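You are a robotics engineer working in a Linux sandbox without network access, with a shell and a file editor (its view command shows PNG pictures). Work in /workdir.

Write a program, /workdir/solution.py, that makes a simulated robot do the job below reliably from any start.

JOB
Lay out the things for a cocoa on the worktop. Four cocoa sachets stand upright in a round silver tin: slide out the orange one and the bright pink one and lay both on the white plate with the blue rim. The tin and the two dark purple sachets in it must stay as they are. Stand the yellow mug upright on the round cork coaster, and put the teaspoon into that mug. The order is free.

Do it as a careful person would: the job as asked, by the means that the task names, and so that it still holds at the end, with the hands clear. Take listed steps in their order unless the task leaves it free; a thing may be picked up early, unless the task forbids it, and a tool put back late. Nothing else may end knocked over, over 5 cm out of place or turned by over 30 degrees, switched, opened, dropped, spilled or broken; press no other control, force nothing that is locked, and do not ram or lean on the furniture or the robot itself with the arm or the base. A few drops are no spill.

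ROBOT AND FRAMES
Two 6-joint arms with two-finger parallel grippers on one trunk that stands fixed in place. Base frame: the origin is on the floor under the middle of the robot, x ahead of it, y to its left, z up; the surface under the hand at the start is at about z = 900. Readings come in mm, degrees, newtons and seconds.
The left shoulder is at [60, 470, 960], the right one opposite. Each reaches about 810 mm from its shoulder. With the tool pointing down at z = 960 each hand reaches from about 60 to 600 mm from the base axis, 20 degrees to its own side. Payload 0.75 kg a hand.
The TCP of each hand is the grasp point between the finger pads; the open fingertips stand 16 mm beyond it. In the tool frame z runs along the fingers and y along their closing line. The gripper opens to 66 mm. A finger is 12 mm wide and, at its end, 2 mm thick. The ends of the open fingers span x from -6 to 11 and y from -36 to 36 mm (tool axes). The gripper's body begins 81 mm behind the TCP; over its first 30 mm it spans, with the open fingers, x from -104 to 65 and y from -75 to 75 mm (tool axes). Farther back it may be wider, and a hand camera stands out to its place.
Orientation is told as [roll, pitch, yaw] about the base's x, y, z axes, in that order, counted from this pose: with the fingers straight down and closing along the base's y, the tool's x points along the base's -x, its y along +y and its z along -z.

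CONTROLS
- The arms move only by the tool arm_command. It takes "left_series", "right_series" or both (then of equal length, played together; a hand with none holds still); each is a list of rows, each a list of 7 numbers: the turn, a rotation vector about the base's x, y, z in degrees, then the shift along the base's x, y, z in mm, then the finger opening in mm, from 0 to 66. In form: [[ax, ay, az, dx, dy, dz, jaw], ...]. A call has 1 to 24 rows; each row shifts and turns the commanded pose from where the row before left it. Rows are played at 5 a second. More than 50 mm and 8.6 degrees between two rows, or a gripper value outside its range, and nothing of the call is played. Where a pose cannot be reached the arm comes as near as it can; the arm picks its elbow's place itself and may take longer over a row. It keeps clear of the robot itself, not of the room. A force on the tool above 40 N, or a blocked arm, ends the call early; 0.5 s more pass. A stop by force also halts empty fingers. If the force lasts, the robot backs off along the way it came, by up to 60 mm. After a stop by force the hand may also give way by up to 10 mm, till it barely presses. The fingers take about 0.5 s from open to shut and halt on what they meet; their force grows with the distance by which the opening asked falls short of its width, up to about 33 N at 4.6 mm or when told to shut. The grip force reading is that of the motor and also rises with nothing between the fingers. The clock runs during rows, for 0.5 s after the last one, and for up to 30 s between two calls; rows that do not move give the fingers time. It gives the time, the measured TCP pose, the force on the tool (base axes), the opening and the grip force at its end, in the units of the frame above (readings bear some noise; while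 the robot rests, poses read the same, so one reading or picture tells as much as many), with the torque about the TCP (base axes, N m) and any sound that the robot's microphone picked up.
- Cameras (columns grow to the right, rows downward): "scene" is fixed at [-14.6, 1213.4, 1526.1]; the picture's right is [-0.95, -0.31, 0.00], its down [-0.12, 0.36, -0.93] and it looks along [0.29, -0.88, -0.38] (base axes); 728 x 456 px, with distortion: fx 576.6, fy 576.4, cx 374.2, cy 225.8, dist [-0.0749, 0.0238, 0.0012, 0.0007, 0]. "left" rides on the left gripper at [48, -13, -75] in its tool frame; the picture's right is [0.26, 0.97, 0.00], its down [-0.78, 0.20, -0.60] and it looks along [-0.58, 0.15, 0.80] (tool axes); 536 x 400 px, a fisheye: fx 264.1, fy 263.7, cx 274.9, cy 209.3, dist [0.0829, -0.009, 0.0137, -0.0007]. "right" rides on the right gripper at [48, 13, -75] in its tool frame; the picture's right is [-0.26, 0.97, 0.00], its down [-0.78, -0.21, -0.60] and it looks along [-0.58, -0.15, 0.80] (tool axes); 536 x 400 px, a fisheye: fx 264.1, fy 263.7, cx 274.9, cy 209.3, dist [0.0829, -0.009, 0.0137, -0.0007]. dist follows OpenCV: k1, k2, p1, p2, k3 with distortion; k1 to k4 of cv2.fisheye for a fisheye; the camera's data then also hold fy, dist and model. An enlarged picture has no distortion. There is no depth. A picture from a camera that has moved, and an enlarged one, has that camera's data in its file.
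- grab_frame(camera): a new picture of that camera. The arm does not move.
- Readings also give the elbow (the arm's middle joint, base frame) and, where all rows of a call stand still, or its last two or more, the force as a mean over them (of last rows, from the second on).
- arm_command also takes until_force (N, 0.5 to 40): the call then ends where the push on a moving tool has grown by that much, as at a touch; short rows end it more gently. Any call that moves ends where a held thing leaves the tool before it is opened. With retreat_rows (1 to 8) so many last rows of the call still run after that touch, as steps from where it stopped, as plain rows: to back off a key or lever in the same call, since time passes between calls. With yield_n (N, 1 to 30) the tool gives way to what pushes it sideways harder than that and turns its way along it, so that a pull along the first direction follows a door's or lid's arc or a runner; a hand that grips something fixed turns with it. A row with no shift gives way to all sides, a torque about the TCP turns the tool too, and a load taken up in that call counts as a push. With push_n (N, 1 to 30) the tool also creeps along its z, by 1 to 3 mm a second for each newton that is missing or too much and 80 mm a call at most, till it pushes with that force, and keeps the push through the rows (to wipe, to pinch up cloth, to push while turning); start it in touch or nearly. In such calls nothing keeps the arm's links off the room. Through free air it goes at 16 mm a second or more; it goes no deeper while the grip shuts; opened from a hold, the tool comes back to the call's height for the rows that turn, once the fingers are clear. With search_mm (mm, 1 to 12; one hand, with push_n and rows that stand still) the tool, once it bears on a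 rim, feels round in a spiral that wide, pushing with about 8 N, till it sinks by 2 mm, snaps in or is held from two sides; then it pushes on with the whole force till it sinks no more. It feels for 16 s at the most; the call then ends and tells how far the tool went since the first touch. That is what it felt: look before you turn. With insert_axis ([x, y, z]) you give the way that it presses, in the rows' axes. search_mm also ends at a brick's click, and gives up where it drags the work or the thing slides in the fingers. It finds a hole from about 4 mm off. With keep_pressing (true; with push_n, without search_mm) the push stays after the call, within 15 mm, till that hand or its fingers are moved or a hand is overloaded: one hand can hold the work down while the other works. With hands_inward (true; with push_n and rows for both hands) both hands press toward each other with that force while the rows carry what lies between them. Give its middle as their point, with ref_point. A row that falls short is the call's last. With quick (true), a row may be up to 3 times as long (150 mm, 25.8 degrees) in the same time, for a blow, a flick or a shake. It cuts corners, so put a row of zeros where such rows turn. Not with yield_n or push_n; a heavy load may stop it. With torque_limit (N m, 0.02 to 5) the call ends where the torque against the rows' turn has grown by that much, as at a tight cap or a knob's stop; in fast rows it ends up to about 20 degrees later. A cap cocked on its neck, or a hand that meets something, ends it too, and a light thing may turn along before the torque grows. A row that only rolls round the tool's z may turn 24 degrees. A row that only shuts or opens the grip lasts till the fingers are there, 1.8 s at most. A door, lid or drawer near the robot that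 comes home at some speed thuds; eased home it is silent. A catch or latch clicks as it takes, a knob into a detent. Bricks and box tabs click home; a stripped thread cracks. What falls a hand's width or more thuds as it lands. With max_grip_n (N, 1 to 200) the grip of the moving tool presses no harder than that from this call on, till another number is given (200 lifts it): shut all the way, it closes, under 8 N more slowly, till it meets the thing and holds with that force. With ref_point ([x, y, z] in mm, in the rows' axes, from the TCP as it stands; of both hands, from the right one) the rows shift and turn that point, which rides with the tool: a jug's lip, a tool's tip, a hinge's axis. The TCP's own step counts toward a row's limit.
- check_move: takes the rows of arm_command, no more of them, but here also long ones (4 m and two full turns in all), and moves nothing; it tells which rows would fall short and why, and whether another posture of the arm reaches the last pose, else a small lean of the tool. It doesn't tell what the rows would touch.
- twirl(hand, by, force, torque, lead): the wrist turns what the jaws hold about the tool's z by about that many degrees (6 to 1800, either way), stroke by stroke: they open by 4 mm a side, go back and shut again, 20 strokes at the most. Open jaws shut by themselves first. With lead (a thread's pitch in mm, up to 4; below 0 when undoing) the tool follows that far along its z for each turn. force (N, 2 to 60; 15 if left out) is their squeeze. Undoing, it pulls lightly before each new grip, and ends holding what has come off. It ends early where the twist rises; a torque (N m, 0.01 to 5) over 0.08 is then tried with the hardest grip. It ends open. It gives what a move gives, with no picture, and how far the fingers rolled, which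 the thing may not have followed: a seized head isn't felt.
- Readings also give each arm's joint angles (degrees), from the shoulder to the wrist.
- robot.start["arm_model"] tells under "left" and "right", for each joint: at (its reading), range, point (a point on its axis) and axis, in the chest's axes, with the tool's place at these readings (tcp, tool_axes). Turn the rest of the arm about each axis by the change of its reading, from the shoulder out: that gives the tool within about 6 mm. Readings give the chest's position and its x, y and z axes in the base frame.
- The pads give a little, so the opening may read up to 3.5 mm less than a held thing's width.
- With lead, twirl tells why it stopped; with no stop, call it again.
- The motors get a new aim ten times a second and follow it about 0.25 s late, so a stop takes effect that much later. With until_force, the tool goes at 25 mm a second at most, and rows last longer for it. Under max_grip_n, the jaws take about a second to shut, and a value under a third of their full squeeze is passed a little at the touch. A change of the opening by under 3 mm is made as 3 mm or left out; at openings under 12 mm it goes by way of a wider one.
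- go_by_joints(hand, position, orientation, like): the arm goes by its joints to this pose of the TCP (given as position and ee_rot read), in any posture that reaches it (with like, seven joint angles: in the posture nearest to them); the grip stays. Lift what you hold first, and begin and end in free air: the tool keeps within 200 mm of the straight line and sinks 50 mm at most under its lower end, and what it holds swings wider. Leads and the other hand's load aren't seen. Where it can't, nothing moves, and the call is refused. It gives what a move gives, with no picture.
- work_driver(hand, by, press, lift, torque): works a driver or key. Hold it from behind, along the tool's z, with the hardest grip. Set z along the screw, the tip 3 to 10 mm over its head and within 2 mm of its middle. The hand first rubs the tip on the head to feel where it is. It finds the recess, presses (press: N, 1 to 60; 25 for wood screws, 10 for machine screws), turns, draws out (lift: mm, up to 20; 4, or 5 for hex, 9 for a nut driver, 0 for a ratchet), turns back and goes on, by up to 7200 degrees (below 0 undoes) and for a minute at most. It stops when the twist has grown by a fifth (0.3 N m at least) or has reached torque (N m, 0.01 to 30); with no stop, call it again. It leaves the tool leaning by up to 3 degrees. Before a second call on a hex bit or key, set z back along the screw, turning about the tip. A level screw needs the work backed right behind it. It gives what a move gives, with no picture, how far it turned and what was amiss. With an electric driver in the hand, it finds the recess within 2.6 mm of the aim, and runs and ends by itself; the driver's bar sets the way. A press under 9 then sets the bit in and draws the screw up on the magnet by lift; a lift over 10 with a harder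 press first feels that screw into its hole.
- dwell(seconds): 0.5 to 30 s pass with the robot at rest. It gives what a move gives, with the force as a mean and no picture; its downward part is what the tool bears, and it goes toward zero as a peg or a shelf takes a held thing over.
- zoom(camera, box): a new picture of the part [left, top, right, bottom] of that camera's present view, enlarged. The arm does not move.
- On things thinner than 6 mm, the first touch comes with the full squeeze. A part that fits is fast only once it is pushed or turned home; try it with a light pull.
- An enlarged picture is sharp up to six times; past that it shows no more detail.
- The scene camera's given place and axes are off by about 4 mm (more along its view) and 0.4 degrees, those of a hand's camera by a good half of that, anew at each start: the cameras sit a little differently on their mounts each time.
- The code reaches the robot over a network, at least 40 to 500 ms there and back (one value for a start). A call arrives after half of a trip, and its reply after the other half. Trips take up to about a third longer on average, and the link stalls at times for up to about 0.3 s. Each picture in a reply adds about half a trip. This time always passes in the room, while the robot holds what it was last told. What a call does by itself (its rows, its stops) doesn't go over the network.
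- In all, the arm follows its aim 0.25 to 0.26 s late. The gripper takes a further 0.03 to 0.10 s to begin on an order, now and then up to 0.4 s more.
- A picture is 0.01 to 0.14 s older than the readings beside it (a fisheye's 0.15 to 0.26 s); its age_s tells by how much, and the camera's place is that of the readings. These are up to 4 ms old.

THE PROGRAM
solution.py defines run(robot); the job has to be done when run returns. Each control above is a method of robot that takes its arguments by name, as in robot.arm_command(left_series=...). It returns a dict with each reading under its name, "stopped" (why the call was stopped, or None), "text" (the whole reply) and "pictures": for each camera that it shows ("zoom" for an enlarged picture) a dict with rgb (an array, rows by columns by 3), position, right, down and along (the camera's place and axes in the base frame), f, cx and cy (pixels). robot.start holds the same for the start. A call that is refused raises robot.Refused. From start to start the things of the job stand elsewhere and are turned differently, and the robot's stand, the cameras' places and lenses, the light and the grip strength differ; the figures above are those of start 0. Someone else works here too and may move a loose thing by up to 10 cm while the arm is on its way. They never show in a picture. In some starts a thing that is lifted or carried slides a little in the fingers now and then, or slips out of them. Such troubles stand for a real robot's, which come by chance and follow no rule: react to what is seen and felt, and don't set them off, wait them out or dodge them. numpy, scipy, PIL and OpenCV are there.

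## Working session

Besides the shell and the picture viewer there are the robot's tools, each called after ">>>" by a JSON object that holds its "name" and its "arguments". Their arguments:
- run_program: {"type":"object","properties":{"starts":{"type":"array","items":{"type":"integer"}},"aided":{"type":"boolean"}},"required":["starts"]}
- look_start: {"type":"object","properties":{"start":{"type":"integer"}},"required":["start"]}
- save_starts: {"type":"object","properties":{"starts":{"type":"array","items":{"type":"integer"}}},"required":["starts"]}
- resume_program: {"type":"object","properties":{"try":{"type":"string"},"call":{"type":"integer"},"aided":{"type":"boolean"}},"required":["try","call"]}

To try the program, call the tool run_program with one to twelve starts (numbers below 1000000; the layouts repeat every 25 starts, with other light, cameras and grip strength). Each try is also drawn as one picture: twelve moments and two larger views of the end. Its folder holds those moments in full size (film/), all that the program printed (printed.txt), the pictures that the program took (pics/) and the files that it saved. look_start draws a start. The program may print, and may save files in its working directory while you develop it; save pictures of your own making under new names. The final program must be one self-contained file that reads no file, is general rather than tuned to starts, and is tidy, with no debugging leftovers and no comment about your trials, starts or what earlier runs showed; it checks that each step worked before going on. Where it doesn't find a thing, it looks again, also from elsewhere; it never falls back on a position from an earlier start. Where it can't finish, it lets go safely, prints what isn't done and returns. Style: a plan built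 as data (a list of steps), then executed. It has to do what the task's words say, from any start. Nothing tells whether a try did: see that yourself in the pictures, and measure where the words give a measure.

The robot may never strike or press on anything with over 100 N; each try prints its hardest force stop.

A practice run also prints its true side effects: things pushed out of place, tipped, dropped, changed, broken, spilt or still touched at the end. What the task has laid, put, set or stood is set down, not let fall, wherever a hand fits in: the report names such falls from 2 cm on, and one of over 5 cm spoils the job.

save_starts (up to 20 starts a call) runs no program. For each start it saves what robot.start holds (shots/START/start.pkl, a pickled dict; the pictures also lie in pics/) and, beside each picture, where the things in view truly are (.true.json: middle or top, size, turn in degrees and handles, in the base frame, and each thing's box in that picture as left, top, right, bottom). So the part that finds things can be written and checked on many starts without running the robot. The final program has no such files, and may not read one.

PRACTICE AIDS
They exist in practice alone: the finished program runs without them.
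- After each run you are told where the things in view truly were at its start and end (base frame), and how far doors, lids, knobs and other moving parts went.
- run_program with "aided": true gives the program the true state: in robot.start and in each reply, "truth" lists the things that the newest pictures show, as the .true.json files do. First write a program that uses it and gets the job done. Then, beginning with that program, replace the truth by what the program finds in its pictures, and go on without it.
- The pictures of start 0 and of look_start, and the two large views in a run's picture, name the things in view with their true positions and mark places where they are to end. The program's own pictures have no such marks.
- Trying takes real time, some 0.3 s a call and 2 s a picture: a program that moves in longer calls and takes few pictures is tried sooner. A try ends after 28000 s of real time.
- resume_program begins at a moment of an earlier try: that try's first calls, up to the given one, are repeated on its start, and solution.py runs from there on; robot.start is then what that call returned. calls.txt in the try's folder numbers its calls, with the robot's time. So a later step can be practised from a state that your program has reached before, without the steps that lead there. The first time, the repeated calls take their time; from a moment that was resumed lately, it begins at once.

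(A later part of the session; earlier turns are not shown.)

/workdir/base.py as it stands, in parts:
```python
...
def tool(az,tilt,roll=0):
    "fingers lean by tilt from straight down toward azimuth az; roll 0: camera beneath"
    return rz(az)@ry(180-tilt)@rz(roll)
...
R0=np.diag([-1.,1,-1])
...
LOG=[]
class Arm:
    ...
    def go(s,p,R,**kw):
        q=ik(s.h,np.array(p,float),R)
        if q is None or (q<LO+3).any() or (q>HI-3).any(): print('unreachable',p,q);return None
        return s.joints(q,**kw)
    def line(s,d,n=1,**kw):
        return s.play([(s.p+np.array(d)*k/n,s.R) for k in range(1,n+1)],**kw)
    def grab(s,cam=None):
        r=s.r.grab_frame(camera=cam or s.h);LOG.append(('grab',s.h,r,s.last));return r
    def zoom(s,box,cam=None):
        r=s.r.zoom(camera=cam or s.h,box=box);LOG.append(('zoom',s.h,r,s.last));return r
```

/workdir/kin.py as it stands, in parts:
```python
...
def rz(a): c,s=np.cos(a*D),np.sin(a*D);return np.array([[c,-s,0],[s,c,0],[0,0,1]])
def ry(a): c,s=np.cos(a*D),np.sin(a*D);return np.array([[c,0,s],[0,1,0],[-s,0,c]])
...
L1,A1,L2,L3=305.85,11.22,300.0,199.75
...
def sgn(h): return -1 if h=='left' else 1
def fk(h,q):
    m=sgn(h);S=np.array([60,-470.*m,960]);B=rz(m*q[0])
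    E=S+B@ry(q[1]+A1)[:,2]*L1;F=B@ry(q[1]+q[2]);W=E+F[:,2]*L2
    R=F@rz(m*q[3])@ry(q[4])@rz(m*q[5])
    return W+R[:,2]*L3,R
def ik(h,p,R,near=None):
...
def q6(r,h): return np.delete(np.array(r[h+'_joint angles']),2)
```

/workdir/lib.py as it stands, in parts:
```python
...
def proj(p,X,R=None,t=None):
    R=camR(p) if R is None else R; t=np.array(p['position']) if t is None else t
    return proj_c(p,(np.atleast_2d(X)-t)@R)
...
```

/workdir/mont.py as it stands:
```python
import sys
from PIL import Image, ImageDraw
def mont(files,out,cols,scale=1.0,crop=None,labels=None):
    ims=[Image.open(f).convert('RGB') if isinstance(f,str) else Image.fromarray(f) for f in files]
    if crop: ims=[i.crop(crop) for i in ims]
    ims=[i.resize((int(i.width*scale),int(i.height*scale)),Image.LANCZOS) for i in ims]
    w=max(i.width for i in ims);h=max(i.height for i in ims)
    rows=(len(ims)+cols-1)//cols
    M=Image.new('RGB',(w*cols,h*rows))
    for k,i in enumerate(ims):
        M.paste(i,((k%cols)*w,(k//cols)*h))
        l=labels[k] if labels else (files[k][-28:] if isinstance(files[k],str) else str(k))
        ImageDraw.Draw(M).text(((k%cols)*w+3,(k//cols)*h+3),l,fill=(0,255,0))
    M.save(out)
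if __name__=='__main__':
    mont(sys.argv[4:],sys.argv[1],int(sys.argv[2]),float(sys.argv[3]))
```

View /workdir/v/a.png

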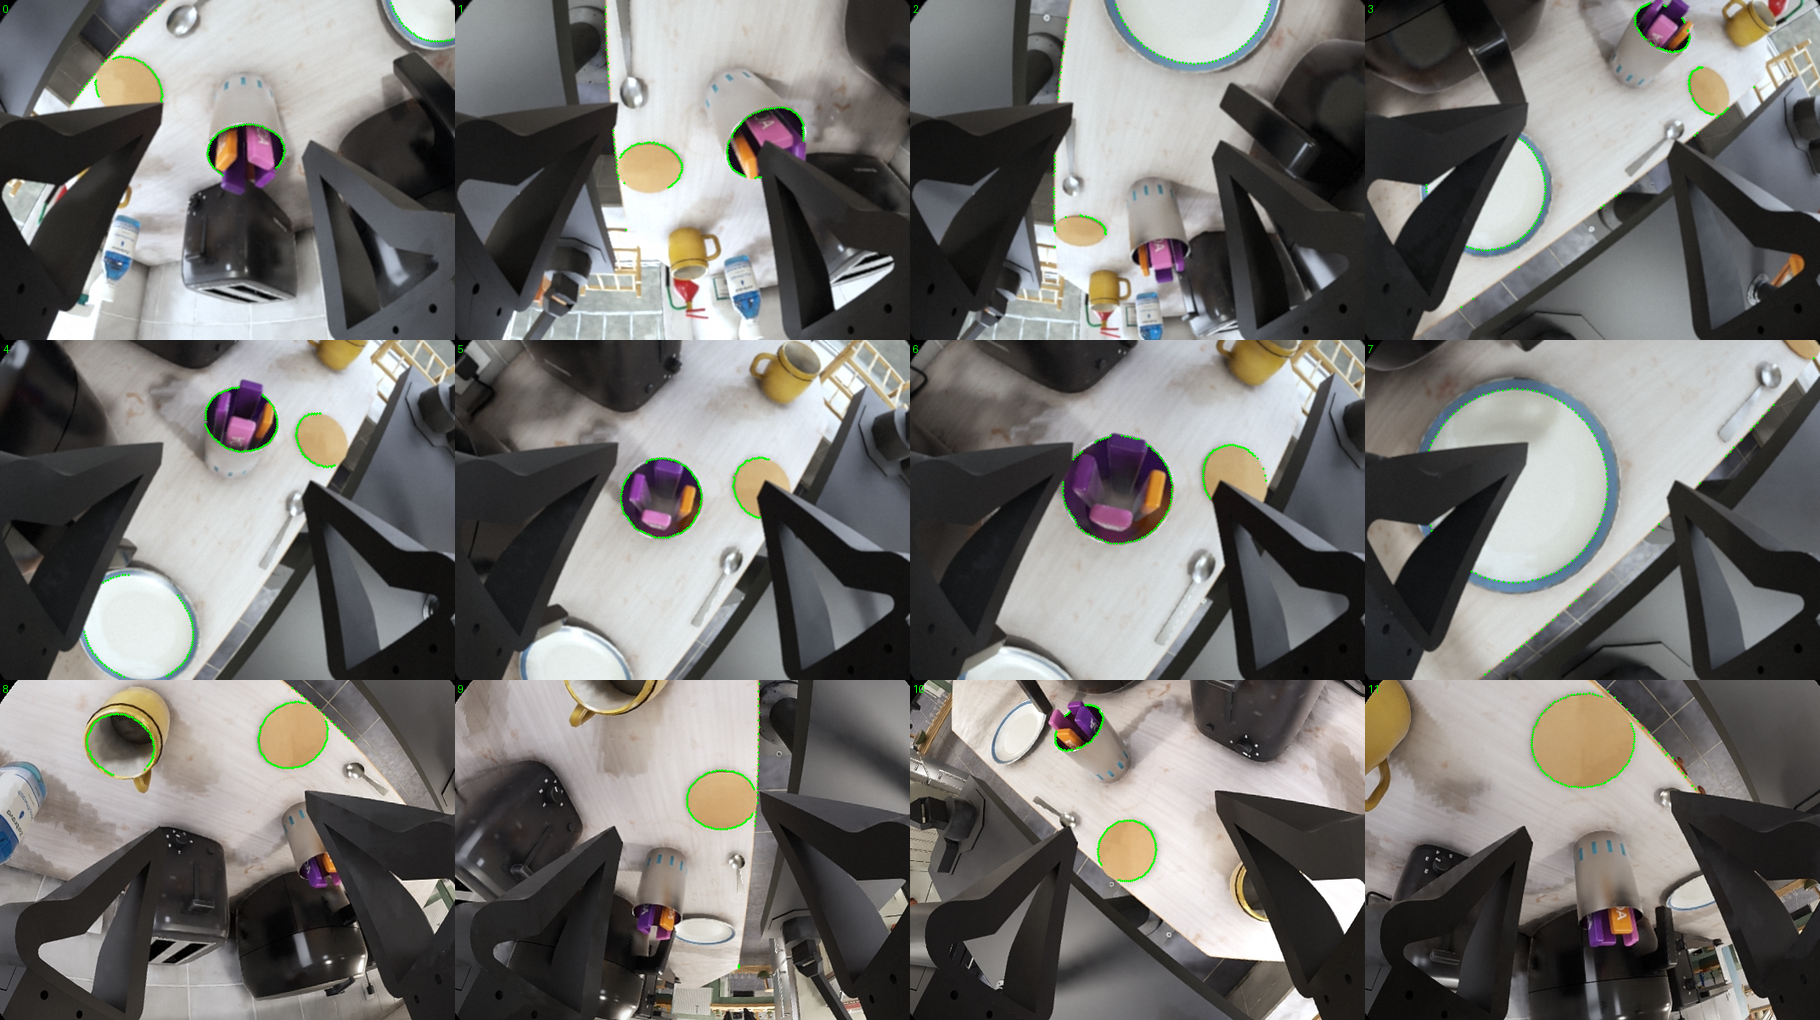

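```bash
cd /workdir; cat > t6.py <<'E'
from lib import *
from kin import *
from scipy.optimize import least_squares
import sys
np.set_printoptions(precision=2,suppress=True,linewidth=200)
obs=pickle.load(open('obs4.pkl','rb'))
T=dict(coaster=np.array((312,-74)),plate=np.array((381,347)),tin=np.array((420,50)),mug=np.array((401-19*np.cos(34*D),-256-19*np.sin(34*D))))
def res_view(R,t,O,g):
    out=[]
    for k,o in O.items():
        d=o[1]@R.T
        z={'coaster':903,'plate':g[0],'tin':1015,'mug':987,'front':900}[k]
        l=(z-t[2])/d[:,2];X=(t+d*l[:,None])[:,:2]
        if k=='front': e=X[:,0]-g[1]-g[2]*X[:,1]/1000;n=np.array([[1.,0]])
        else:
            c=T[k]+(g[7:9] if k=='mug' else g[9:11] if k=='plate' else 0);v=X-c;r=np.linalg.norm(v,axis=1);n=v/r[:,None]
            if k=='plate': a=np.arctan2(v[:,1],v[:,0]);e=r-g[3]-g[4]*np.cos(2*a)-g[5]*np.sin(2*a)
            elif k=='mug': e=r-g[6]
            elif k=='tin': e=r-g[11]
            else: e=r-g[12]-2*np.abs((d[:,:2]*n).sum(1)/d[:,2])
        dn=(d[:,:2]*n).sum(1)
        out.append(e/l*264*np.abs(d[:,2])/np.hypot(dn,d[:,2]))
    return np.concatenate(out)
g0=np.array([917,262,0,78,0,0,32,0,0,0,0,39.5,50]);gs=np.array([3,10,5,5,4,4,3,2,2,2,2,1,.3])
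def torques(h,q):
    "gravity torque per joint, from rough link masses"
    def U(q):
        m=sgn(h);B=rz(m*q[0]);u=B@ry(q[1]+A1)[:,2];f=B@ry(q[1]+q[2])[:,2];p,R=fk(h,q)
        E=u*L1;W=E+f*L2
        return 9.81e-3*(0.8*(E*.65)[2]+0.74*(E+f*170)[2]+0.75*(W+R[:,2]*100-R[:,0]*12)[2])
    return np.array([(U(q+np.eye(6)[j]*.1)-U(q-np.eye(6)[j]*.1))/(.2*D) for j in range(6)])
def run(mode):
    pre=[]
    for h,R,t,q,O in obs:
        p,Rt=fk(h,q);pre.append((Rt.T@R,Rt.T@(t-p),torques(h,q)))
    NP=24;n=len(obs)
    ps=np.r_[[3]*6,np.array([1,1,1,3,5,1])*(1 if mode>0 else 1e-4),[.25]*3,[2]*3,[1.5]*3,[5]*3] if mode!=1 else np.r_[[3]*6,[1,1,1,3,5,1],[.25]*3,[2]*3,[1e-4]*6]
    if mode==0: ps[18:]=1e-4
    if mode==3: ps[18:]=1e-4
    def pose(i,x):
        h,R,t,q,O=obs[i];a=x[13+(h=='right')*NP:][:NP];Rc,tc,tau=pre[i]
        dq=a[:6]-a[6:12]*tau
        if mode==3: dq=dq+x[13+2*NP+6*i:][:6]
        p,Rt=fk(h,q+dq);Rb=Rot.from_rotvec(a[18:21]*D).as_matrix();S=np.array([60,-470*sgn(h),900])
        p=Rb@(p-S)+S+a[21:24];Rt=Rb@Rt
        return Rt@Rc@Rot.from_rotvec(a[12:15]*D).as_matrix(),p+Rt@(tc+a[15:18]),p,Rt
    def f(x,parts=False):
        r=[res_view(*pose(i,x)[:2],obs[i][4],x[:13]) for i in range(n)]
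        if parts: return r
        r=np.concatenate(r);r=np.sign(r)*np.sqrt(np.log1p(r**2/c**2))*c
        return np.r_[r,(x[:13]-g0)/gs,x[13:13+2*NP]/np.r_[ps,ps],x[13+2*NP:]/.5]
    x=np.r_[g0,np.zeros(2*NP+(6*n if mode==3 else 0))]
    for c in (10,1): x=least_squares(f,x,max_nfev=15,x_scale=np.r_[gs,ps,ps,np.ones(len(x)-13-2*NP)]).x
    r=f(x,True);print('mode',mode,'median',np.median(np.abs(np.concatenate(r))).round(3),np.array([np.median(np.abs(a)) for a in r]))
    print(' g',x[:13])
    for k in range(2): print(' ',x[13+k*NP:][:NP])
    if mode==3:
        for i in range(n):
            h,R,t,q,O=obs[i];Rc,tc,p,Rt=pose(i,x);p0,R0=fk(h,q)
            print(h,q.round(),'dq',x[13+2*NP+6*i:][:6],'dp',(p-p0).round(1),'dR',Rot.from_matrix(Rt@R0.T).as_rotvec(degrees=True).round(1),list(O))
for m in (0,1,2,3): run(m)
E
time python3 t6.py
```

```text
mode 0 median 0.363 [0.37 0.39 0.21 0.16 0.28 0.29 0.39 0.51 0.37 0.47 0.46 0.34 0.85 0.26 0.36 0.36 0.33 0.31 0.5  0.29 0.37 0.43 0.79 0.35 0.49 0.26]
 g [916.52 262.18   4.19  84.06  -0.04  -0.02  32.18   3.04   3.35   1.46   0.65  38.7   49.22]
  [ 1.38  0.78 -0.98 -3.8   0.74  1.28  0.   -0.    0.   -0.    0.   -0.   -0.18 -0.23 -0.17 -4.94  1.57  2.38  0.   -0.   -0.    0.   -0.    0.  ]
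  [-0.14 -0.87  1.3   2.29 -2.81 -2.08  0.    0.   -0.    0.   -0.    0.   -0.13  0.16  0.11 -1.94 -0.91  1.14  0.    0.   -0.   -0.    0.    0.  ]
mode 1 median 0.31 [0.33 0.41 0.17 0.27 0.27 0.31 0.3  0.43 0.41 0.33 0.27 0.24 0.4  0.12 0.28 0.42 0.26 0.27 0.29 0.24 0.28 0.32 0.79 0.27 0.32 0.39]
 g [914.6  262.33   4.59  84.4    0.01   0.05  32.31   2.02   2.24   1.78   1.    38.69  49.35]
  [ 1.37  0.98 -1.76 -3.81  0.62  1.28 -0.   -0.05  0.24 -0.42  0.06 -1.18 -0.15 -0.21 -0.13 -4.8   1.31  2.4   0.   -0.   -0.   -0.   -0.   -0.  ]
  [-0.17 -2.28  0.27  2.26 -1.99 -1.65 -0.    0.14  0.25  3.06 -0.47 -0.67 -0.24  0.19  0.09 -2.94 -0.69  6.51  0.   -0.   -0.   -0.    0.   -0.  ]
mode 2 median 0.216 [0.23 0.33 0.15 0.18 0.27 0.19 0.27 0.46 0.22 0.1  0.18 0.12 0.15 0.2  0.19 0.19 0.18 0.19 0.21 0.23 0.21 0.19 0.27 0.21 0.28 0.22]
 g [915.38 262.28   0.79  84.24  -0.04   0.1   32.42   1.88   1.23  -0.16   0.44  38.78  49.44]
  [ 0.9  -0.14 -0.29 -3.78  0.68  1.29  0.    0.   -0.01 -0.17 -0.04 -1.15 -0.16 -0.15 -0.11 -4.81  0.94  1.3   0.38  0.11 -0.23  0.19 -3.63 -1.24]
  [-0.46 -0.37 -0.08  2.01 -2.52 -2.14 -0.    0.06  0.14  0.86 -0.19 -0.22 -0.28  0.11  0.05 -1.79 -0.46  3.33  0.5  -0.19 -0.11 -7.18 -0.47 -0.86]
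mode 3 median 0.183 [0.21 0.3  0.13 0.12 0.2  0.18 0.26 0.31 0.17 0.08 0.15 0.09 0.12 0.13 0.21 0.16 0.15 0.17 0.2  0.21 0.17 0.18 0.22 0.19 0.21 0.22]
 g [914.02 262.37   3.15  84.77   0.06   0.08  32.68   1.5    0.43   1.06   1.63  38.88  49.5 ]
  [ 1.68  0.07 -0.47 -4.24  0.01  1.78 -0.    0.06  0.08 -0.25  0.05 -0.03 -0.   -0.12 -0.1  -4.1   0.83  1.09  0.   -0.   -0.   -0.   -0.   -0.  ]
  [ 0.37 -2.65  0.91  1.45 -3.12 -1.    0.    0.22  0.33 -0.03 -1.16 -0.01 -0.23  0.19  0.14 -0.07 -0.35  0.58  0.   -0.    0.   -0.    0.   -0.  ]
left [54. 13. 63.  0. 91.  4.] dq [-0.05 -0.   -0.14  0.   -0.07 -0.16] dp [ 2.6 -0.9 -1.3] dR [ 2.2 -3.   1. ] ['coaster', 'plate', 'tin', 'front']
left [ 54.  14.  64.   0.  93. -46.] dq [ 0.06 -0.04 -0.13  0.08 -0.03  0.02] dp [ 1.5 -1.2 -1.3] dR [ 2.2 -3.   0.9] ['coaster', 'tin', 'front']
left [ 38.  -7.  91.   1.  88. -52.] dq [ 0.06 -0.09  0.1   0.27 -0.12  0.02] dp [ 2.9  1.7 -0.9] dR [ 2.9 -2.3  0.4] ['coaster', 'plate', 'front']
left [  38.  -16.   98.    1.   75. -111.] dq [ 0.29 -0.01 -0.05  0.02  0.27  0.18] dp [ 1.7  1.4 -0.3] dR [ 2.9 -1.9  0.4] ['coaster', 'plate', 'front']
left [ 29. -26. 108.  20.  59. 160.] dq [ 0.27 -0.4   0.6  -0.2  -0.32  0.  ] dp [-1.2  1.8 -5.5] dR [ 3.  -1.3  0. ] ['coaster', 'plate', 'tin', 'front']
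left [ 36.  -6.  90.  24.  59. 145.] dq [ 0.13 -0.09 -0.01 -0.19  0.06 -0.1 ] dp [-1.6 -1.2 -5.8] dR [ 3.1 -1.5 -0.1] ['coaster', 'plate', 'tin']
left [ 45.   8.  73.  17.  59. 155.] dq [-0.02 -0.04 -0.09 -0.04  0.11 -0.35] dp [-1.8 -2.6 -5.5] dR [ 2.7 -1.9  0. ] ['coaster', 'tin']
left [ 44.   8.  84.  20.  48. 150.] dq [-0.17  0.16 -0.23  0.21  0.1  -0.25] dp [-2.5 -3.5 -6.4] dR [ 2.6 -1.6 -0.6] ['coaster', 'tin']
left [ 55.   9.  81.  17.  49. 154.] dq [-0.11 -0.04  0.02 -0.07 -0.01 -0.13] dp [-3.1 -2.3 -5.8] dR [ 2.3 -2.3 -0.4] ['coaster', 'front']
left [ 49.  -5. 111.  19.  46. 145.] dq [-0.09  0.01 -0.05 -0.07 -0.06 -0.04] dp [-1.4 -0.4 -4.1] dR [ 2.5 -2.2 -1.3] ['front']
left [ 21. -24. 128.  23.  50. 136.] dq [ 0.03  0.19 -0.08  0.09  0.08  0.02] dp [-1.1  1.4 -4.6] dR [ 3.2 -0.5 -1.2] ['plate', 'front']
left [ 32. -34. 123.  -1.  48. -87.] dq [-0.08  0.03  0.1   0.17 -0.04  0.28] dp [ 1.6  1.  -0.3] dR [ 2.3 -1.4 -0.1] ['plate', 'front']
left [ 33. -34. 145.  -4.  19.   5.] dq [-0.19  0.08  0.02  0.01  0.04  0.03] dp [-1.2 -3.4 -0.2] dR [ 2.2 -1.3 -1.8] ['plate']
left [ 43. -16. 108.   4.  58.  62.] dq [-0.23  0.16 -0.13 -0.07 -0.17  0.27] dp [ 3.7  0.8 -1.1] dR [ 2.4 -2.2  0.2] ['plate', 'front']
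left [ 50. -11. 101.  -1.  56. 161.] dq [ 0.13  0.08  0.04 -0.34  0.14  0.25] dp [ 1.  -0.7 -1.6] dR [ 2.4 -2.5 -0.1] ['coaster', 'plate', 'tin', 'front']
right [44. -5. 84.  1. 87. -1.] dq [ 0.05 -0.1  -0.03  0.01  0.11 -0.06] dp [-4.8  6.2  2.4] dR [ 3.  -1.4  1.6] ['coaster', 'mug', 'front']
right [ 44.  -2.  84.   1.  89. -51.] dq [ 0.03 -0.12  0.03  0.25 -0.03  0.01] dp [-5.2  6.9  1.6] dR [ 3.2 -1.1  1.5] ['coaster', 'front']
right [  44.   -9.   92.    0.   75. -110.] dq [ 0.06 -0.15  0.11  0.17  0.08 -0.  ] dp [-6.2  5.5  2.9] dR [ 3.  -1.3  1.5] ['coaster']
right [ 40. -15. 100.  12.  54. 172.] dq [-0.03  0.01  0.05 -0.12  0.18 -0.19] dp [-4.6  2.   5.1] dR [ 2.5 -2.   0.6] ['coaster', 'tin']
right [ 41. -11. 110.   9.  49. 173.] dq [-0.07 -0.05  0.13  0.    0.03 -0.01] dp [-4.1  2.2  4.2] dR [ 2.7 -1.8  0.3] ['coaster']
right [ 47.   1.  92.  11.  46. 173.] dq [-0.04 -0.    0.08 -0.21 -0.07 -0.08] dp [-3.5  2.1  4.8] dR [ 2.5 -1.7  0.3] ['coaster', 'tin']
right [ 63.  17.  80.  11.  42. 173.] dq [-0.03  0.06 -0.17 -0.3  -0.12 -0.12] dp [-3.   2.9  4.8] dR [ 2.7 -1.   0.2] ['coaster', 'plate', 'tin', 'front']
right [ 57.   2.  94.  -0.  62. -88.] dq [ 0.03  0.18 -0.22  0.28 -0.11  0.3 ] dp [-5.8  6.3  2.6] dR [ 3.3 -0.4  0.8] ['coaster', 'front']
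right [57.  5. 86.  1. 74.  1.] dq [ 0.01  0.09 -0.11  0.03 -0.33  0.04] dp [-4.7  6.9  1.5] dR [ 3.3 -0.7  1.2] ['coaster', 'front']
right [52. -2. 92. -1. 71. 91.] dq [-0.02 -0.08  0.15 -0.03 -0.05  0.1 ] dp [-5.5  4.8  1.6] dR [ 2.9 -0.9  1.2] ['coaster', 'mug', 'front']
right [ 52. -10. 101.  -2.  57. 162.] dq [ 0.01  0.1   0.   -0.04  0.21 -0.  ] dp [-6.1  3.6  2.8] dR [ 2.7 -1.   1.3] ['coaster', 'mug', 'front']
real	0m20.573s
user	0m29.609s
sys	0m0.140s
```

```bash
cd /workdir; cat >> kin.py <<'E'
def jac(h,q):
    m=sgn(h);S=np.array([60,-470.*m,960]);B=rz(m*q[0])
    E=S+B@ry(q[1]+A1)[:,2]*L1;F=B@ry(q[1]+q[2]);W=E+F[:,2]*L2;G=F@rz(m*q[3])
    R=G@ry(q[4]);p=W+R[:,2]*L3
    ax=np.array([[0,0,m],B[:,1],B[:,1],m*F[:,2],G[:,1],m*R[:,2]]);pt=np.array([S,S,E,W,W,W])
    return np.r_[np.cross(ax,p-pt).T,ax.T]
def torques(h,q):
    def U(q):
        m=sgn(h);B=rz(m*q[0]);u=B@ry(q[1]+A1)[:,2];f=B@ry(q[1]+q[2])[:,2];p,R=fk(h,q)
        E=u*L1;W=E+f*L2
        return 9.81e-3*(0.8*(E*.65)[2]+0.74*(E+f*170)[2]+0.75*(W+R[:,2]*100-R[:,0]*12)[2])
    return np.array([(U(q+np.eye(6)[j]*.1)-U(q-np.eye(6)[j]*.1))/(.2*D) for j in range(6)])
def jtorque(h,r):
    return jac(h,q6(r,h)).T@np.r_[np.array(r[h+'_contact_force'])/1000,r[h+'_torque']]
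E
cat > t7.py <<'E'
from kin import *
import pickle
from scipy.optimize import least_squares
np.set_printoptions(precision=2,suppress=True,linewidth=200)
R0=np.diag([-1.,1,-1])
def rpy(a): return Rot.from_euler('xyz',a,degrees=True).as_matrix()@R0
L=pickle.load(open('runs/004_start3/log.pkl','rb'))
for h in ['left','right']:
    M=[(r,q) for k,hh,r,q in L if k=='move' and hh==h]
    def errs(x):
        E=[]
        for r,qc in M:
            p,R=fk(h,qc);qc2=ik(h,p+x[:3],R@Rot.from_rotvec(x[3:6]*D).as_matrix(),qc)
            E.append(ik(h,np.array(r[h+'_position']),rpy(r[h+'_ee_rot']),qc)-qc2)
        return np.array(E)
    TT=np.array([jtorque(h,r) for r,q in M]);G=np.array([torques(h,q) for r,q in M])
    f=lambda x:(errs(x)-TT*x[6:12]-G*x[12:18]).ravel()
    x=least_squares(f,np.zeros(18),loss='soft_l1',f_scale=.1).x;print(h,x,np.abs(f(x).reshape(-1,6)).mean(0))
    E=errs(x);prev=None
    for (r,qc),e,t,g in zip(M,E,TT,G):
        q=q6(r,h)
        if prev is not None and np.abs(q-prev).max()>3: print('dq',(q-prev).round(),'e',e,'tau',t,'g',g[1:5])
        prev=q
E
python3 t7.py
```

```text
left [ -0.14   1.98   6.43   0.97  -0.75  -0.34   0.09  -0.02   0.1   -0.14  -0.09  -1.54 -48.55  -0.03  -0.12  -0.99  -0.95   6.31] [0.08 0.37 0.13 0.13 0.15 0.2 ]
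dq [ -0.   1.   0.   0.   2. -50.] e [ 0.21  0.04  0.25 -0.09  0.19  0.05] tau [ 0.01 -0.23  0.89 -0.07  0.71  0.05] g [-6.11 -3.56  0.05 -0.19]
dq [-15. -21.  28.   1.  -5.  -5.] e [ 0.34  1.45  0.27 -0.08  0.45  0.15] tau [ 0.07 -0.44 -4.87  0.03 -2.89  0.06] g [-3.91 -3.61  0.07 -0.18]
dq [  0.  -9.   7.  -0. -13. -60.] e [ 0.05  1.31  0.05 -0.1   0.42  0.22] tau [-0.37 -0.04 -4.3  -0.12 -2.64  0.02] g [-3.03 -3.7   0.09 -0.28]
dq [ -9. -10.  10.  19. -16. 272.] e [ 0.02  0.98  0.19 -0.12  0.38 -0.46] tau [-0.24  0.29 -2.75  0.17 -1.94 -0.08] g [-2.21 -3.82  0.21 -0.39]
dq [  7.  19. -18.   4.  -0. -16.] e [ 0.03 -0.12  0.75 -0.28  0.1   0.18] tau [ 1.19  1.02  4.57 -0.43  2.61 -0.04] g [-4.35 -3.82  0.24 -0.36]
dq [  9.  15. -18.  -7.  -0.  10.] e [-0.04 -0.13  0.98 -0.08  0.04 -0.12] tau [ 0.28  1.96  5.55 -0.41  3.36  0.04] g [-5.85 -3.83  0.17 -0.41]
dq [ -0.   0.  11.   3. -10.  -5.] e [ 0.02  0.13  0.11 -0.18  0.66  0.02] tau [ 0.47 -2.52 -2.79  0.32 -0.78 -0.08] g [-5.9  -3.86  0.18 -0.39]
dq [11.  0. -3. -3.  1.  5.] e [ 0.05 -0.11  0.79 -0.22  0.27 -0.11] tau [ 0.31  0.6   4.62 -0.22  2.97  0.08] g [-5.98 -3.87  0.16 -0.41]
dq [ -6. -14.  29.   2.  -3. -10.] e [ 0.09  1.46  0.26  0.02  0.38 -0.27] tau [-0.39  0.15 -4.42  0.44 -2.49  0.04] g [-4.21 -3.63  0.15 -0.28]
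dq [-28. -20.  18.   4.   4.  -9.] e [ 0.03  1.2  -0.1  -0.18  0.47 -0.38] tau [-0.1   0.47 -3.49  0.48 -2.56 -0.02] g [-2.19 -3.62  0.19 -0.24]
dq [  11.   -9.   -5.  -24.   -2. -223.] e [-0.03  0.87  0.58  0.07  0.58 -0.38] tau [ 0.01  2.55  2.24 -0.05  0.08 -0.04] g [-1.56 -3.97  0.05 -0.52]
dq [  0.  -0.  22.  -2. -29.  92.] e [ 0.12 -0.42 -0.1  -0.4   1.08 -0.27] tau [ 0.13 -1.7  -2.87 -0.07 -0.83 -0.06] g [-1.62 -3.79 -0.04 -0.6 ]
dq [ 10.  18. -37.   7.  39.  57.] e [-0.   -0.43  1.   -0.18  0.02 -0.28] tau [-0.09  1.19  4.63 -0.34  2.29 -0.11] g [-3.5  -3.84 -0.04 -0.4 ]
dq [ 7.  5. -7. -5. -1. 99.] e [-0.15 -0.55  1.08  0.31  0.31 -0.5 ] tau [-0.41  0.66  4.55 -0.    2.81  0.08] g [-3.88 -3.8  -0.03 -0.35]
dq [-32. -21.   6.   1.  34. -98.] e [ 0.02  1.01 -0.3   0.19  0.35 -0.18] tau [ 0.27 -0.46 -3.88  0.16 -2.51  0.06] g [-1.37 -3.55 -0.09 -0.23]
right [ 0.53 -1.58  8.78 -0.99 -0.7  -0.1   0.24  0.11  0.12  0.14 -0.04  3.69 20.25  0.03 -0.27 -1.27 -0.21  8.46] [0.05 0.81 0.17 0.07 0.14 0.13]
dq [ 27.  26. -22.   0.  -4.  -2.] e [-0.08 -0.65  1.72 -0.03 -0.17  0.21] tau [-0.36  1.16  5.06 -0.17  3.39  0.04] g [-4.36 -3.65  0.   -0.28]
dq [  0.   3.   0.   0.   1. -50.] e [ 0.03 -0.4   0.69 -0.01 -0.15  0.14] tau [-0.06 -1.78 -1.04 -0.08  0.02  0.01] g [-4.57 -3.6   0.07 -0.18]
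dq [  0.  -7.   8.  -1. -14. -60.] e [-0.07  1.29  0.56 -0.25  0.2   0.2 ] tau [-0.67 -0.36 -4.41 -0.2  -2.7   0.07] g [-3.69 -3.7   0.08 -0.28]
dq [ -4.  -6.   7.  11. -21. 282.] e [ 0.15  1.03  0.72 -0.12  0.16 -0.27] tau [ 0.88 -0.49 -4.34  0.54 -2.39 -0.08] g [-3.34 -3.87  0.13 -0.43]
dq [ 1.  4. 10. -2. -6.  1.] e [-0.14 -0.5   0.65  0.04  0.16  0.18] tau [-0.55 -2.59 -2.65  0.01 -0.52  0.03] g [-3.78 -3.73  0.1  -0.33]
dq [  6.  12. -18.   2.  -3.   0.] e [-0.06 -0.43  1.63 -0.19  0.03  0.26] tau [ 0.03  0.73  4.59 -0.29  3.02 -0.03] g [-5.19 -3.88  0.12 -0.43]
dq [ 16.  16. -12.   0.  -4.  -0.] e [-0.02 -0.24  1.62 -0.16 -0.06  0.34] tau [-0.11  0.17  4.2  -0.25  3.   -0.01] g [-6.73 -3.86  0.11 -0.43]
dq [  -6.  -15.   14.  -12.   21. -261.] e [ 0.32  1.59  0.67 -0.05 -0.05  0.31] tau [ 0.73  0.97 -2.97  0.2  -2.69 -0.03] g [-4.89 -3.74  0.07 -0.31]
dq [-0.  3. -8.  1. 11. 89.] e [ 0.1  -0.17  1.11  0.14 -0.04 -0.32] tau [ 0.34  1.32  5.02 -0.    2.88 -0.04] g [-5.48 -3.72 -0.01 -0.28]
dq [-5. -7.  6. -2. -2. 90.] e [ 0.18  1.44  0.66  0.18 -0.12 -0.14] tau [ 0.68  0.08 -4.61  0.34 -3.37  0.01] g [-4.56 -3.69 -0.09 -0.25]
dq [  0.  -8.   9.  -2. -14.  71.] e [-0.03  1.32  0.59  0.11  0.3  -0.46] tau [-0.23  0.17 -3.18 -0.24 -1.97 -0.06] g [-3.75 -3.79 -0.04 -0.35]
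```

```bash
cd /workdir; cat > t8.py <<'E'
from mont import mont
from PIL import Image
import numpy as np
fs=['runs/003_start2/pics/%s_left.png'%k for k in ('010','013','016')]
ims=[(255*(np.array(Image.open(f).convert('RGB'))/255.)**.6).astype(np.uint8) for f in fs]
mont(ims,'v/a.png',3,2.2,crop=(130,100,420,400))
E
python3 t8.py; python3 mont.py v/b.png 1 1.5 runs/003_start2/pics/023_zoom.png
```

```text
(no output)
```

View /workdir/v/a.png

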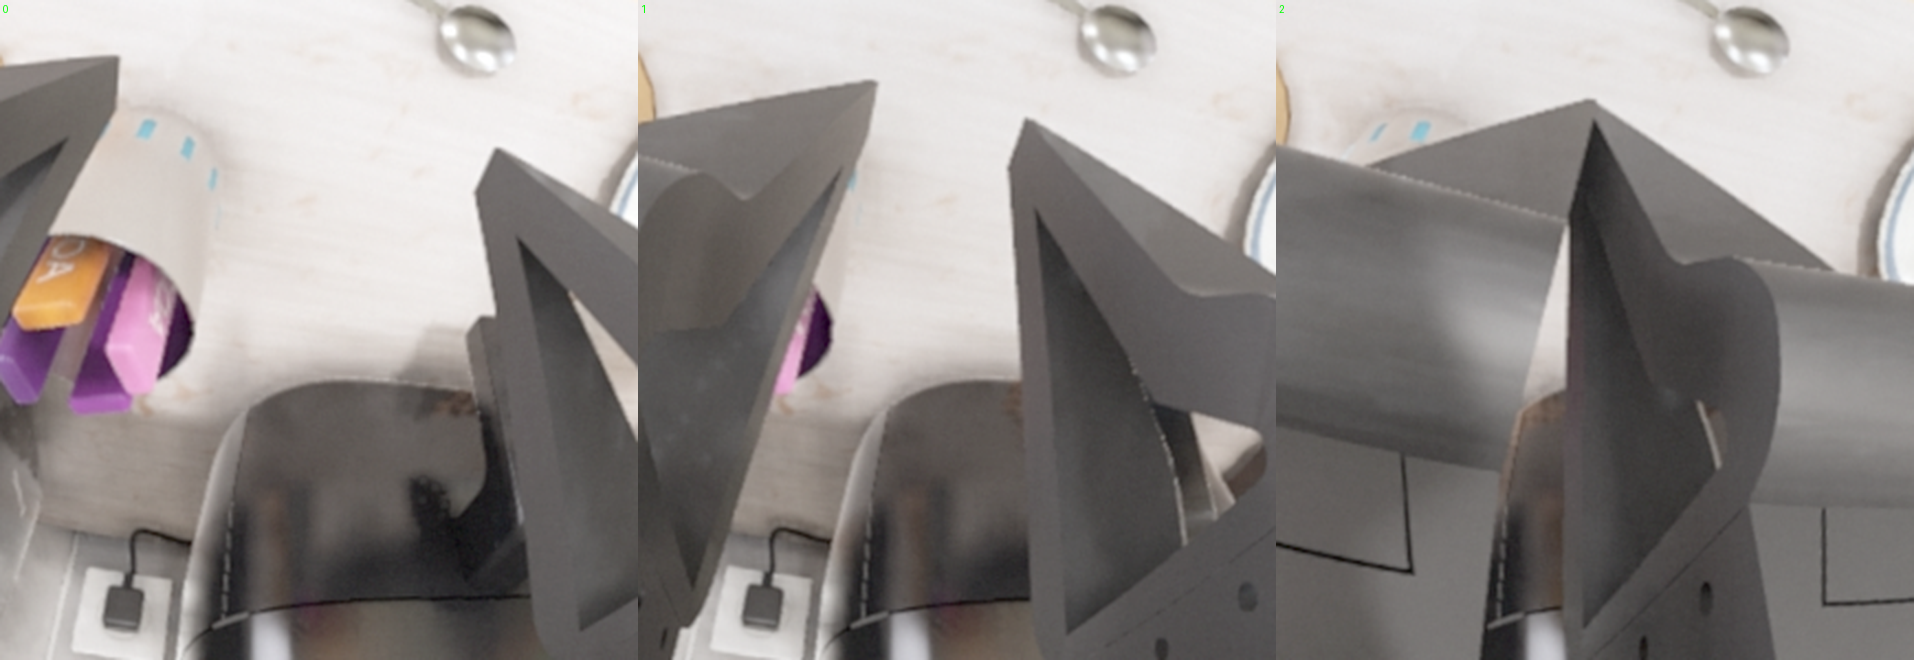

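```bash
cd /workdir; cat kin.py > base.py; sed -n '/^import cv2, pickle, time/,/^def run/p' runs/004_start3/solution.py | head -n -1 >> base.py; cat base.py > solution.py; sed -n '/^def camR/,/^def rays_c/p' lib.py | head -n -1 >> solution.py; cat >> solution.py <<'E'
def run(robot):
    L=Arm(robot,'left');Rr=Arm(robot,'right');S=robot.start['pictures']['scene']
    def zs(X,r):
        u=proj(S,np.array(X,float))[0];w=r*S['f']/np.linalg.norm(np.array(X)-S['position'])
        Rr.zoom([float(max(0,u[0]-w)),float(max(0,u[1]-w)),float(u[0]+w),float(min(455,u[1]+w))],'scene')
    r=robot.go_by_joints(hand='left',position=[280,400,1130],orientation=[0,-10,0]);print(r['text'])
    L.last=r;L.p=np.array([280,400,1130.]);L.R=rpy([0,-10,0]);L.q=ik('left',L.p,L.R)
    zs([334,101,904],90);zs([345,-250,944],80);zs([359,335,910],110)
    r=robot.go_by_joints(hand='right',position=[330,-100,1100],orientation=[0,0,0]);print(r['text'])
    Rr.last=r;Rr.p=np.array([330,-100,1100.]);Rr.R=rpy([0,0,0]);Rr.q=ik('right',Rr.p,Rr.R)
    for roll,jaw in [(8,66),(98,66),(98,24),(98,0)]:
        Rr.go([330,-100,1100],tool(0,0,-roll+16),jaw=jaw,hold=3);zs([330,-100,1190],140)
        if jaw!=24: zs([330,-100,1125],60)
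    Rr.go([330,-250,1100],tool(45,20,0),jaw=66,hold=3)
    # left hand close to the spoon
    L.go([330,150,1000],tool(-50,20,50),hold=2);L.grab();L.zoom([120,0,420,260])
    L.go([345,140,950],tool(-50,20,50),hold=2);L.grab();L.zoom([120,0,420,260])
    for j in (50,35,20,10,0):
        L.line([0,0,0],jaw=j,hold=2);L.grab()
    pickle.dump(LOG,open('log.pkl','wb'))
E
```

```text
(no output)
```

>>> {"name": "run_program", "arguments": {"starts": [4], "aided": true}}

```text
start 4: the program ran to its end; ended at 30 s after 33 calls; force stops 0; side effects: none; picture: runs/005_start4/film.png
truly, at the start (base frame, mm): cocoa sachet middle [399.0, 41.0, 971.0], turned -67.0 degrees; side plate middle [359.0, 335.0, 910.0], turned -143.0 degrees; cocoa sachet middle [411.0, 71.0, 974.0], turned -157.0 degrees; mug middle [339.0, -254.0, 944.0], turned -167.0 degrees; cork coaster middle [457.0, -97.0, 902.0], turned 89.0 degrees; teaspoon middle [334.0, 101.0, 904.0], turned 78.0 degrees; cocoa sachet middle [429.0, 29.0, 974.0], turned 23.0 degrees; cocoa sachet middle [441.0, 59.0, 971.0], turned 113.0 degrees; sachet tin middle [420.0, 50.0, 957.0], turned 0.0 degrees; air fryer timer middle [561.0, 238.0, 1188.0], turned to 0.0 degrees (shut 0.0, open 210.0); toaster browning dial middle [536.0, -140.0, 938.0], turned to 100.0 degrees (shut 0.0, open 250.0); toaster cancel button middle [540.0, -80.0, 938.0], slid to -0.0 (shut 0.0, open 2.0); air fryer basket middle [572.0, 250.0, 990.0], slid to 0.0 (shut 0.0, open 200.0); toaster lever middle [646.0, -110.0, 1026.0], slid to -0.0 (shut 0.0, open 76.0); air fryer heat dial middle [627.0, 295.0, 1198.0], turned to 0.0 degrees (shut 0.0, open 240.0); lid middle [548.0, -415.0, 1101.0], turned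 -160.0 degrees
truly, at the end (base frame, mm): cocoa sachet middle [399.0, 41.0, 971.0], turned -67.0 degrees; side plate middle [359.0, 335.0, 910.0], turned -143.0 degrees; mug middle [339.0, -254.0, 944.0], turned -167.0 degrees; cork coaster middle [457.0, -97.0, 902.0], turned 89.0 degrees; teaspoon middle [334.0, 101.0, 904.0], turned 78.0 degrees; sachet tin middle [420.0, 50.0, 957.0], turned 0.0 degrees; air fryer basket middle [572.0, 250.0, 990.0], slid to 0.0 (shut 0.0, open 200.0); plate cupboard drawer middle [491.0, 12.0, 771.0], slid to 0.0 (shut 0.0, open 376.0); lid middle [548.0, -415.0, 1101.0], turned -160.0 degrees; toaster browning dial middle [536.0, -140.0, 938.0], turned to 100.0 degrees (shut 0.0, open 250.0); toaster cancel button middle [540.0, -80.0, 938.0], slid to -0.0 (shut 0.0, open 2.0); mouthwash bottle middle [548.0, -415.0, 1006.0], turned -160.0 degrees; second spray bottle trigger middle [489.0, -506.0, 1125.0], turned to -0.0 degrees (shut 0.0, open 20.0); air fryer timer middle [561.0, 238.0, 1188.0], turned to 0.0 degrees (shut 0.0, open 210.0); spray bottle middle [525.0, -515.0, 1035.0], turned -15.0 degrees; toaster lever middle [646.0, -110.0, 1026.0], slid to -0.0 (shut 0.0, open 76.0)
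truly, parts that move: air fryer timer turns from 0 (shut) to 210 (open) degrees: 0 at the start, 0 to 0 on the way, 0 at the end; toaster browning dial turns from 0 (shut) to 250 (open) degrees: 100 at the start, 100 to 100 on the way, 100 at the end; toaster cancel button slides from 0 (shut) to 2 (open) mm: -0 at the start, -0 to -0 on the way, -0 at the end; air fryer basket slides from 0 (shut) to 200 (open) mm: 0 at the start, 0 to 0 on the way, 0 at the end; toaster lever slides from 0 (shut) to 76 (open) mm: -0 at the start, -0 to -0 on the way, -0 at the end; air fryer heat dial turns from 0 (shut) to 240 (open) degrees: 0 at the start, 0 to 0 on the way, 0 at the end; mini oven heat dial turns from 0 (shut) to 240 (open) degrees: 0 at the start, 0 to 0 on the way, 0 at the end; mini oven timer turns from 0 (shut) to 210 (open) degrees: 0 at the start, 0 to 0 on the way, 0 at the end
ght_ee_rot: [-0.3, 0.2, -0.1]
right_contact_force: [0.1, 2.3, 6.9]
right_torque: [-0.23, 0.12, -0.05]
right_opening: 66.0
right_gripper_force: 0.1
right_joint angles: [54.0, 22.8, 0.0, 50.7, 0.1, 106.9, 54.1]
right_elbow: [161.1, -331.1, 1212.9]
chest position: [0.1, -0.0, 960.0]
chest axes: [[1.0, 0.0, 0.0], [0.0, 1.0, 0.0], [0.0, 0.0, 1.0]]
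right cmd [ 330. -100. 1100.] err [ 0.2  0.5 -5.5] qcmd [ 53.9  22.7  50.7   0.  106.6  61.9] qerr [-0.02, 0.18, 0.8, 0.08, -0.49, 0.0] F [3.6, 5.3, 7.5] open 66.0 t 5.1 real 3.9
right cmd [ 330. -100. 1100.] err [ 0.2  0.5 -6. ] qcmd [ 53.9  22.7  50.7   0.  106.6 -28.1] qerr [0.01, 0.45, 0.48, 0.03, -0.13, 0.22] F [1.6, 2.3, 3.7] open 66.0 t 9.1 real 7.4
right cmd [ 330. -100. 1100.] err [ 0.4  0.1 -6.1] qcmd [ 53.9  22.7  50.7   0.  106.6 -28.1] qerr [0.01, 0.42, 0.55, -0.11, -0.12, 0.19] F [-5.9, -8.2, -5.1] open 24.0 t 11.1 real 5.0
right cmd [ 330. -100. 1100.] err [ 0.7  0.9 -6.7] qcmd [ 53.9  22.7  50.7   0.  106.6 -28.1] qerr [0.04, 0.61, 0.37, -0.12, -0.13, 0.01] F [6.0, 6.6, 7.5] open 0.0 t 13.0 real 4.4
right cmd [ 330. -250. 1100.] err [  1.6   3.2 -10.3] qcmd [ 37.8 -14.7 100.4   2.6  74.4  -7.5] qerr [0.43, 1.61, 0.04, -0.33, 0.12, 0.34] F [10.0, 8.1, 6.1] open 66.0 t 15.8 real 6.8
left cmd [ 330.  150. 1000.] err [-1.7  2.3 -1.8] qcmd [ 49.8  -0.1 104.    0.1  56.  -50.2] qerr [-0.03, -0.14, 0.39, 0.02, 0.3, 0.11] F [-2.8, 5.6, 1.6] open 66.0 t 19.5 real 9.6
left cmd [345. 140. 950.] err [-1.6 -0.4 -0.9] qcmd [ 49.    6.  106.5   0.4  47.6 -51.2] qerr [0.15, 0.07, 0.02, 0.14, 0.18, -0.13] F [-0.4, -1.6, 5.8] open 66.0 t 21.3 real 4.7
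left cmd [345. 140. 950.] err [-1.2  0.6 -1.4] qcmd [ 49.    6.  106.5   0.4  47.6 -51.2] qerr [0.15, 0.0, 0.22, -0.23, 0.02, 0.07] F [-0.9, 3.2, 3.9] open 50.0 t 23.0 real 4.3
left cmd [345. 140. 950.] err [-1.8  0.  -1.8] qcmd [ 49.    6.  106.5   0.4  47.6 -51.2] qerr [0.12, 0.13, 0.1, 0.18, 0.19, -0.31] F [-3.6, 1.5, 3.0] open 35.0 t 24.6 real 4.6
left cmd [345. 140. 950.] err [-0.7  0.8 -2.1] qcmd [ 49.    6.  106.5   0.4  47.6 -51.2] qerr [0.15, 0.15, 0.14, -0.43, 0.09, 0.55] F [-2.2, 3.5, 1.4] open 20.1 t 26.2 real 4.7
left cmd [345. 140. 950.] err [-1.8  0.3 -2.3] qcmd [ 49.    6.  106.5   0.4  47.6 -51.2] qerr [0.16, 0.12, 0.21, -0.02, 0.08, 0.24] F [-3.4, 4.3, 1.4] open 10.0 t 27.8 real 4.3
left cmd [345. 140. 950.] err [-1.3  0.8 -2.5] qcmd [ 49.    6.  106.5   0.4  47.6 -51.2] qerr [0.16, 0.15, 0.2, -0.31, 0.1, 0.39] F [-2.8, 4.1, 1.2] open 0.0 t 29.4 real 3.1
```

```bash
cd /workdir; ls runs/005_start4/pics/*.png | tr '\n' ' '; cat > t9.py <<'E'
from lib import *
from kin import *
from mont import mont
L=pickle.load(open('runs/005_start4/log.pkl','rb'))
Z=[(r['pictures']['zoom'],last) for k,h,r,last in L if k=='zoom']
ims=[]
for i,(p,last) in enumerate(Z):
    im=(255*(p['rgb']/255.)**(.6 if 2<i<10 else 1)).astype(np.uint8)
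    if 2<i<10:
        t,R=fk('right',q6(last,'right'));ax=0 if abs(R[0,0])>.7 else 1
        for a in range(-120,121,20):
            for b in range(-220,21,20):
                v=np.zeros(3);v[ax]=a;v[2]=b
                u=proj(p,t+R@v)[0];cv2.circle(im,(int(u[0]),int(u[1])),3 if (a==0 and b==0) else 1,(0,255,0) if a>=0 else (255,0,0),-1)
    ims.append(im)
print([i.shape for i in ims])
mont([ims[i] for i in (3,4,5,6,7,9)],'v/a.png',3,0.85)
mont([ims[i] for i in (0,1,2,10,11)],'v/b.png',3,0.7)
E
python3 t9.py
```

```text
runs/005_start4/pics/000_left.png runs/005_start4/pics/000_right.png runs/005_start4/pics/000_scene.png runs/005_start4/pics/002_zoom.png runs/005_start4/pics/003_zoom.png runs/005_start4/pics/004_zoom.png runs/005_start4/pics/008_zoom.png runs/005_start4/pics/009_zoom.png runs/005_start4/pics/011_zoom.png runs/005_start4/pics/012_zoom.png runs/005_start4/pics/015_zoom.png runs/005_start4/pics/017_zoom.png runs/005_start4/pics/018_zoom.png runs/005_start4/pics/022_left.png runs/005_start4/pics/023_zoom.png runs/005_start4/pics/025_left.png runs/005_start4/pics/026_zoom.png runs/005_start4/pics/028_left.png runs/005_start4/pics/031_left.png runs/005_start4/pics/033_left.png runs/005_start4/pics/035_left.png runs/005_start4/pics/037_left.png [(453, 728, 3), (453, 728, 3), (453, 728, 3), (453, 728, 3), (453, 728, 3), (453, 728, 3), (453, 728, 3), (453, 728, 3), (453, 728, 3), (453, 728, 3), (536, 536, 3), (536, 536, 3)]
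```

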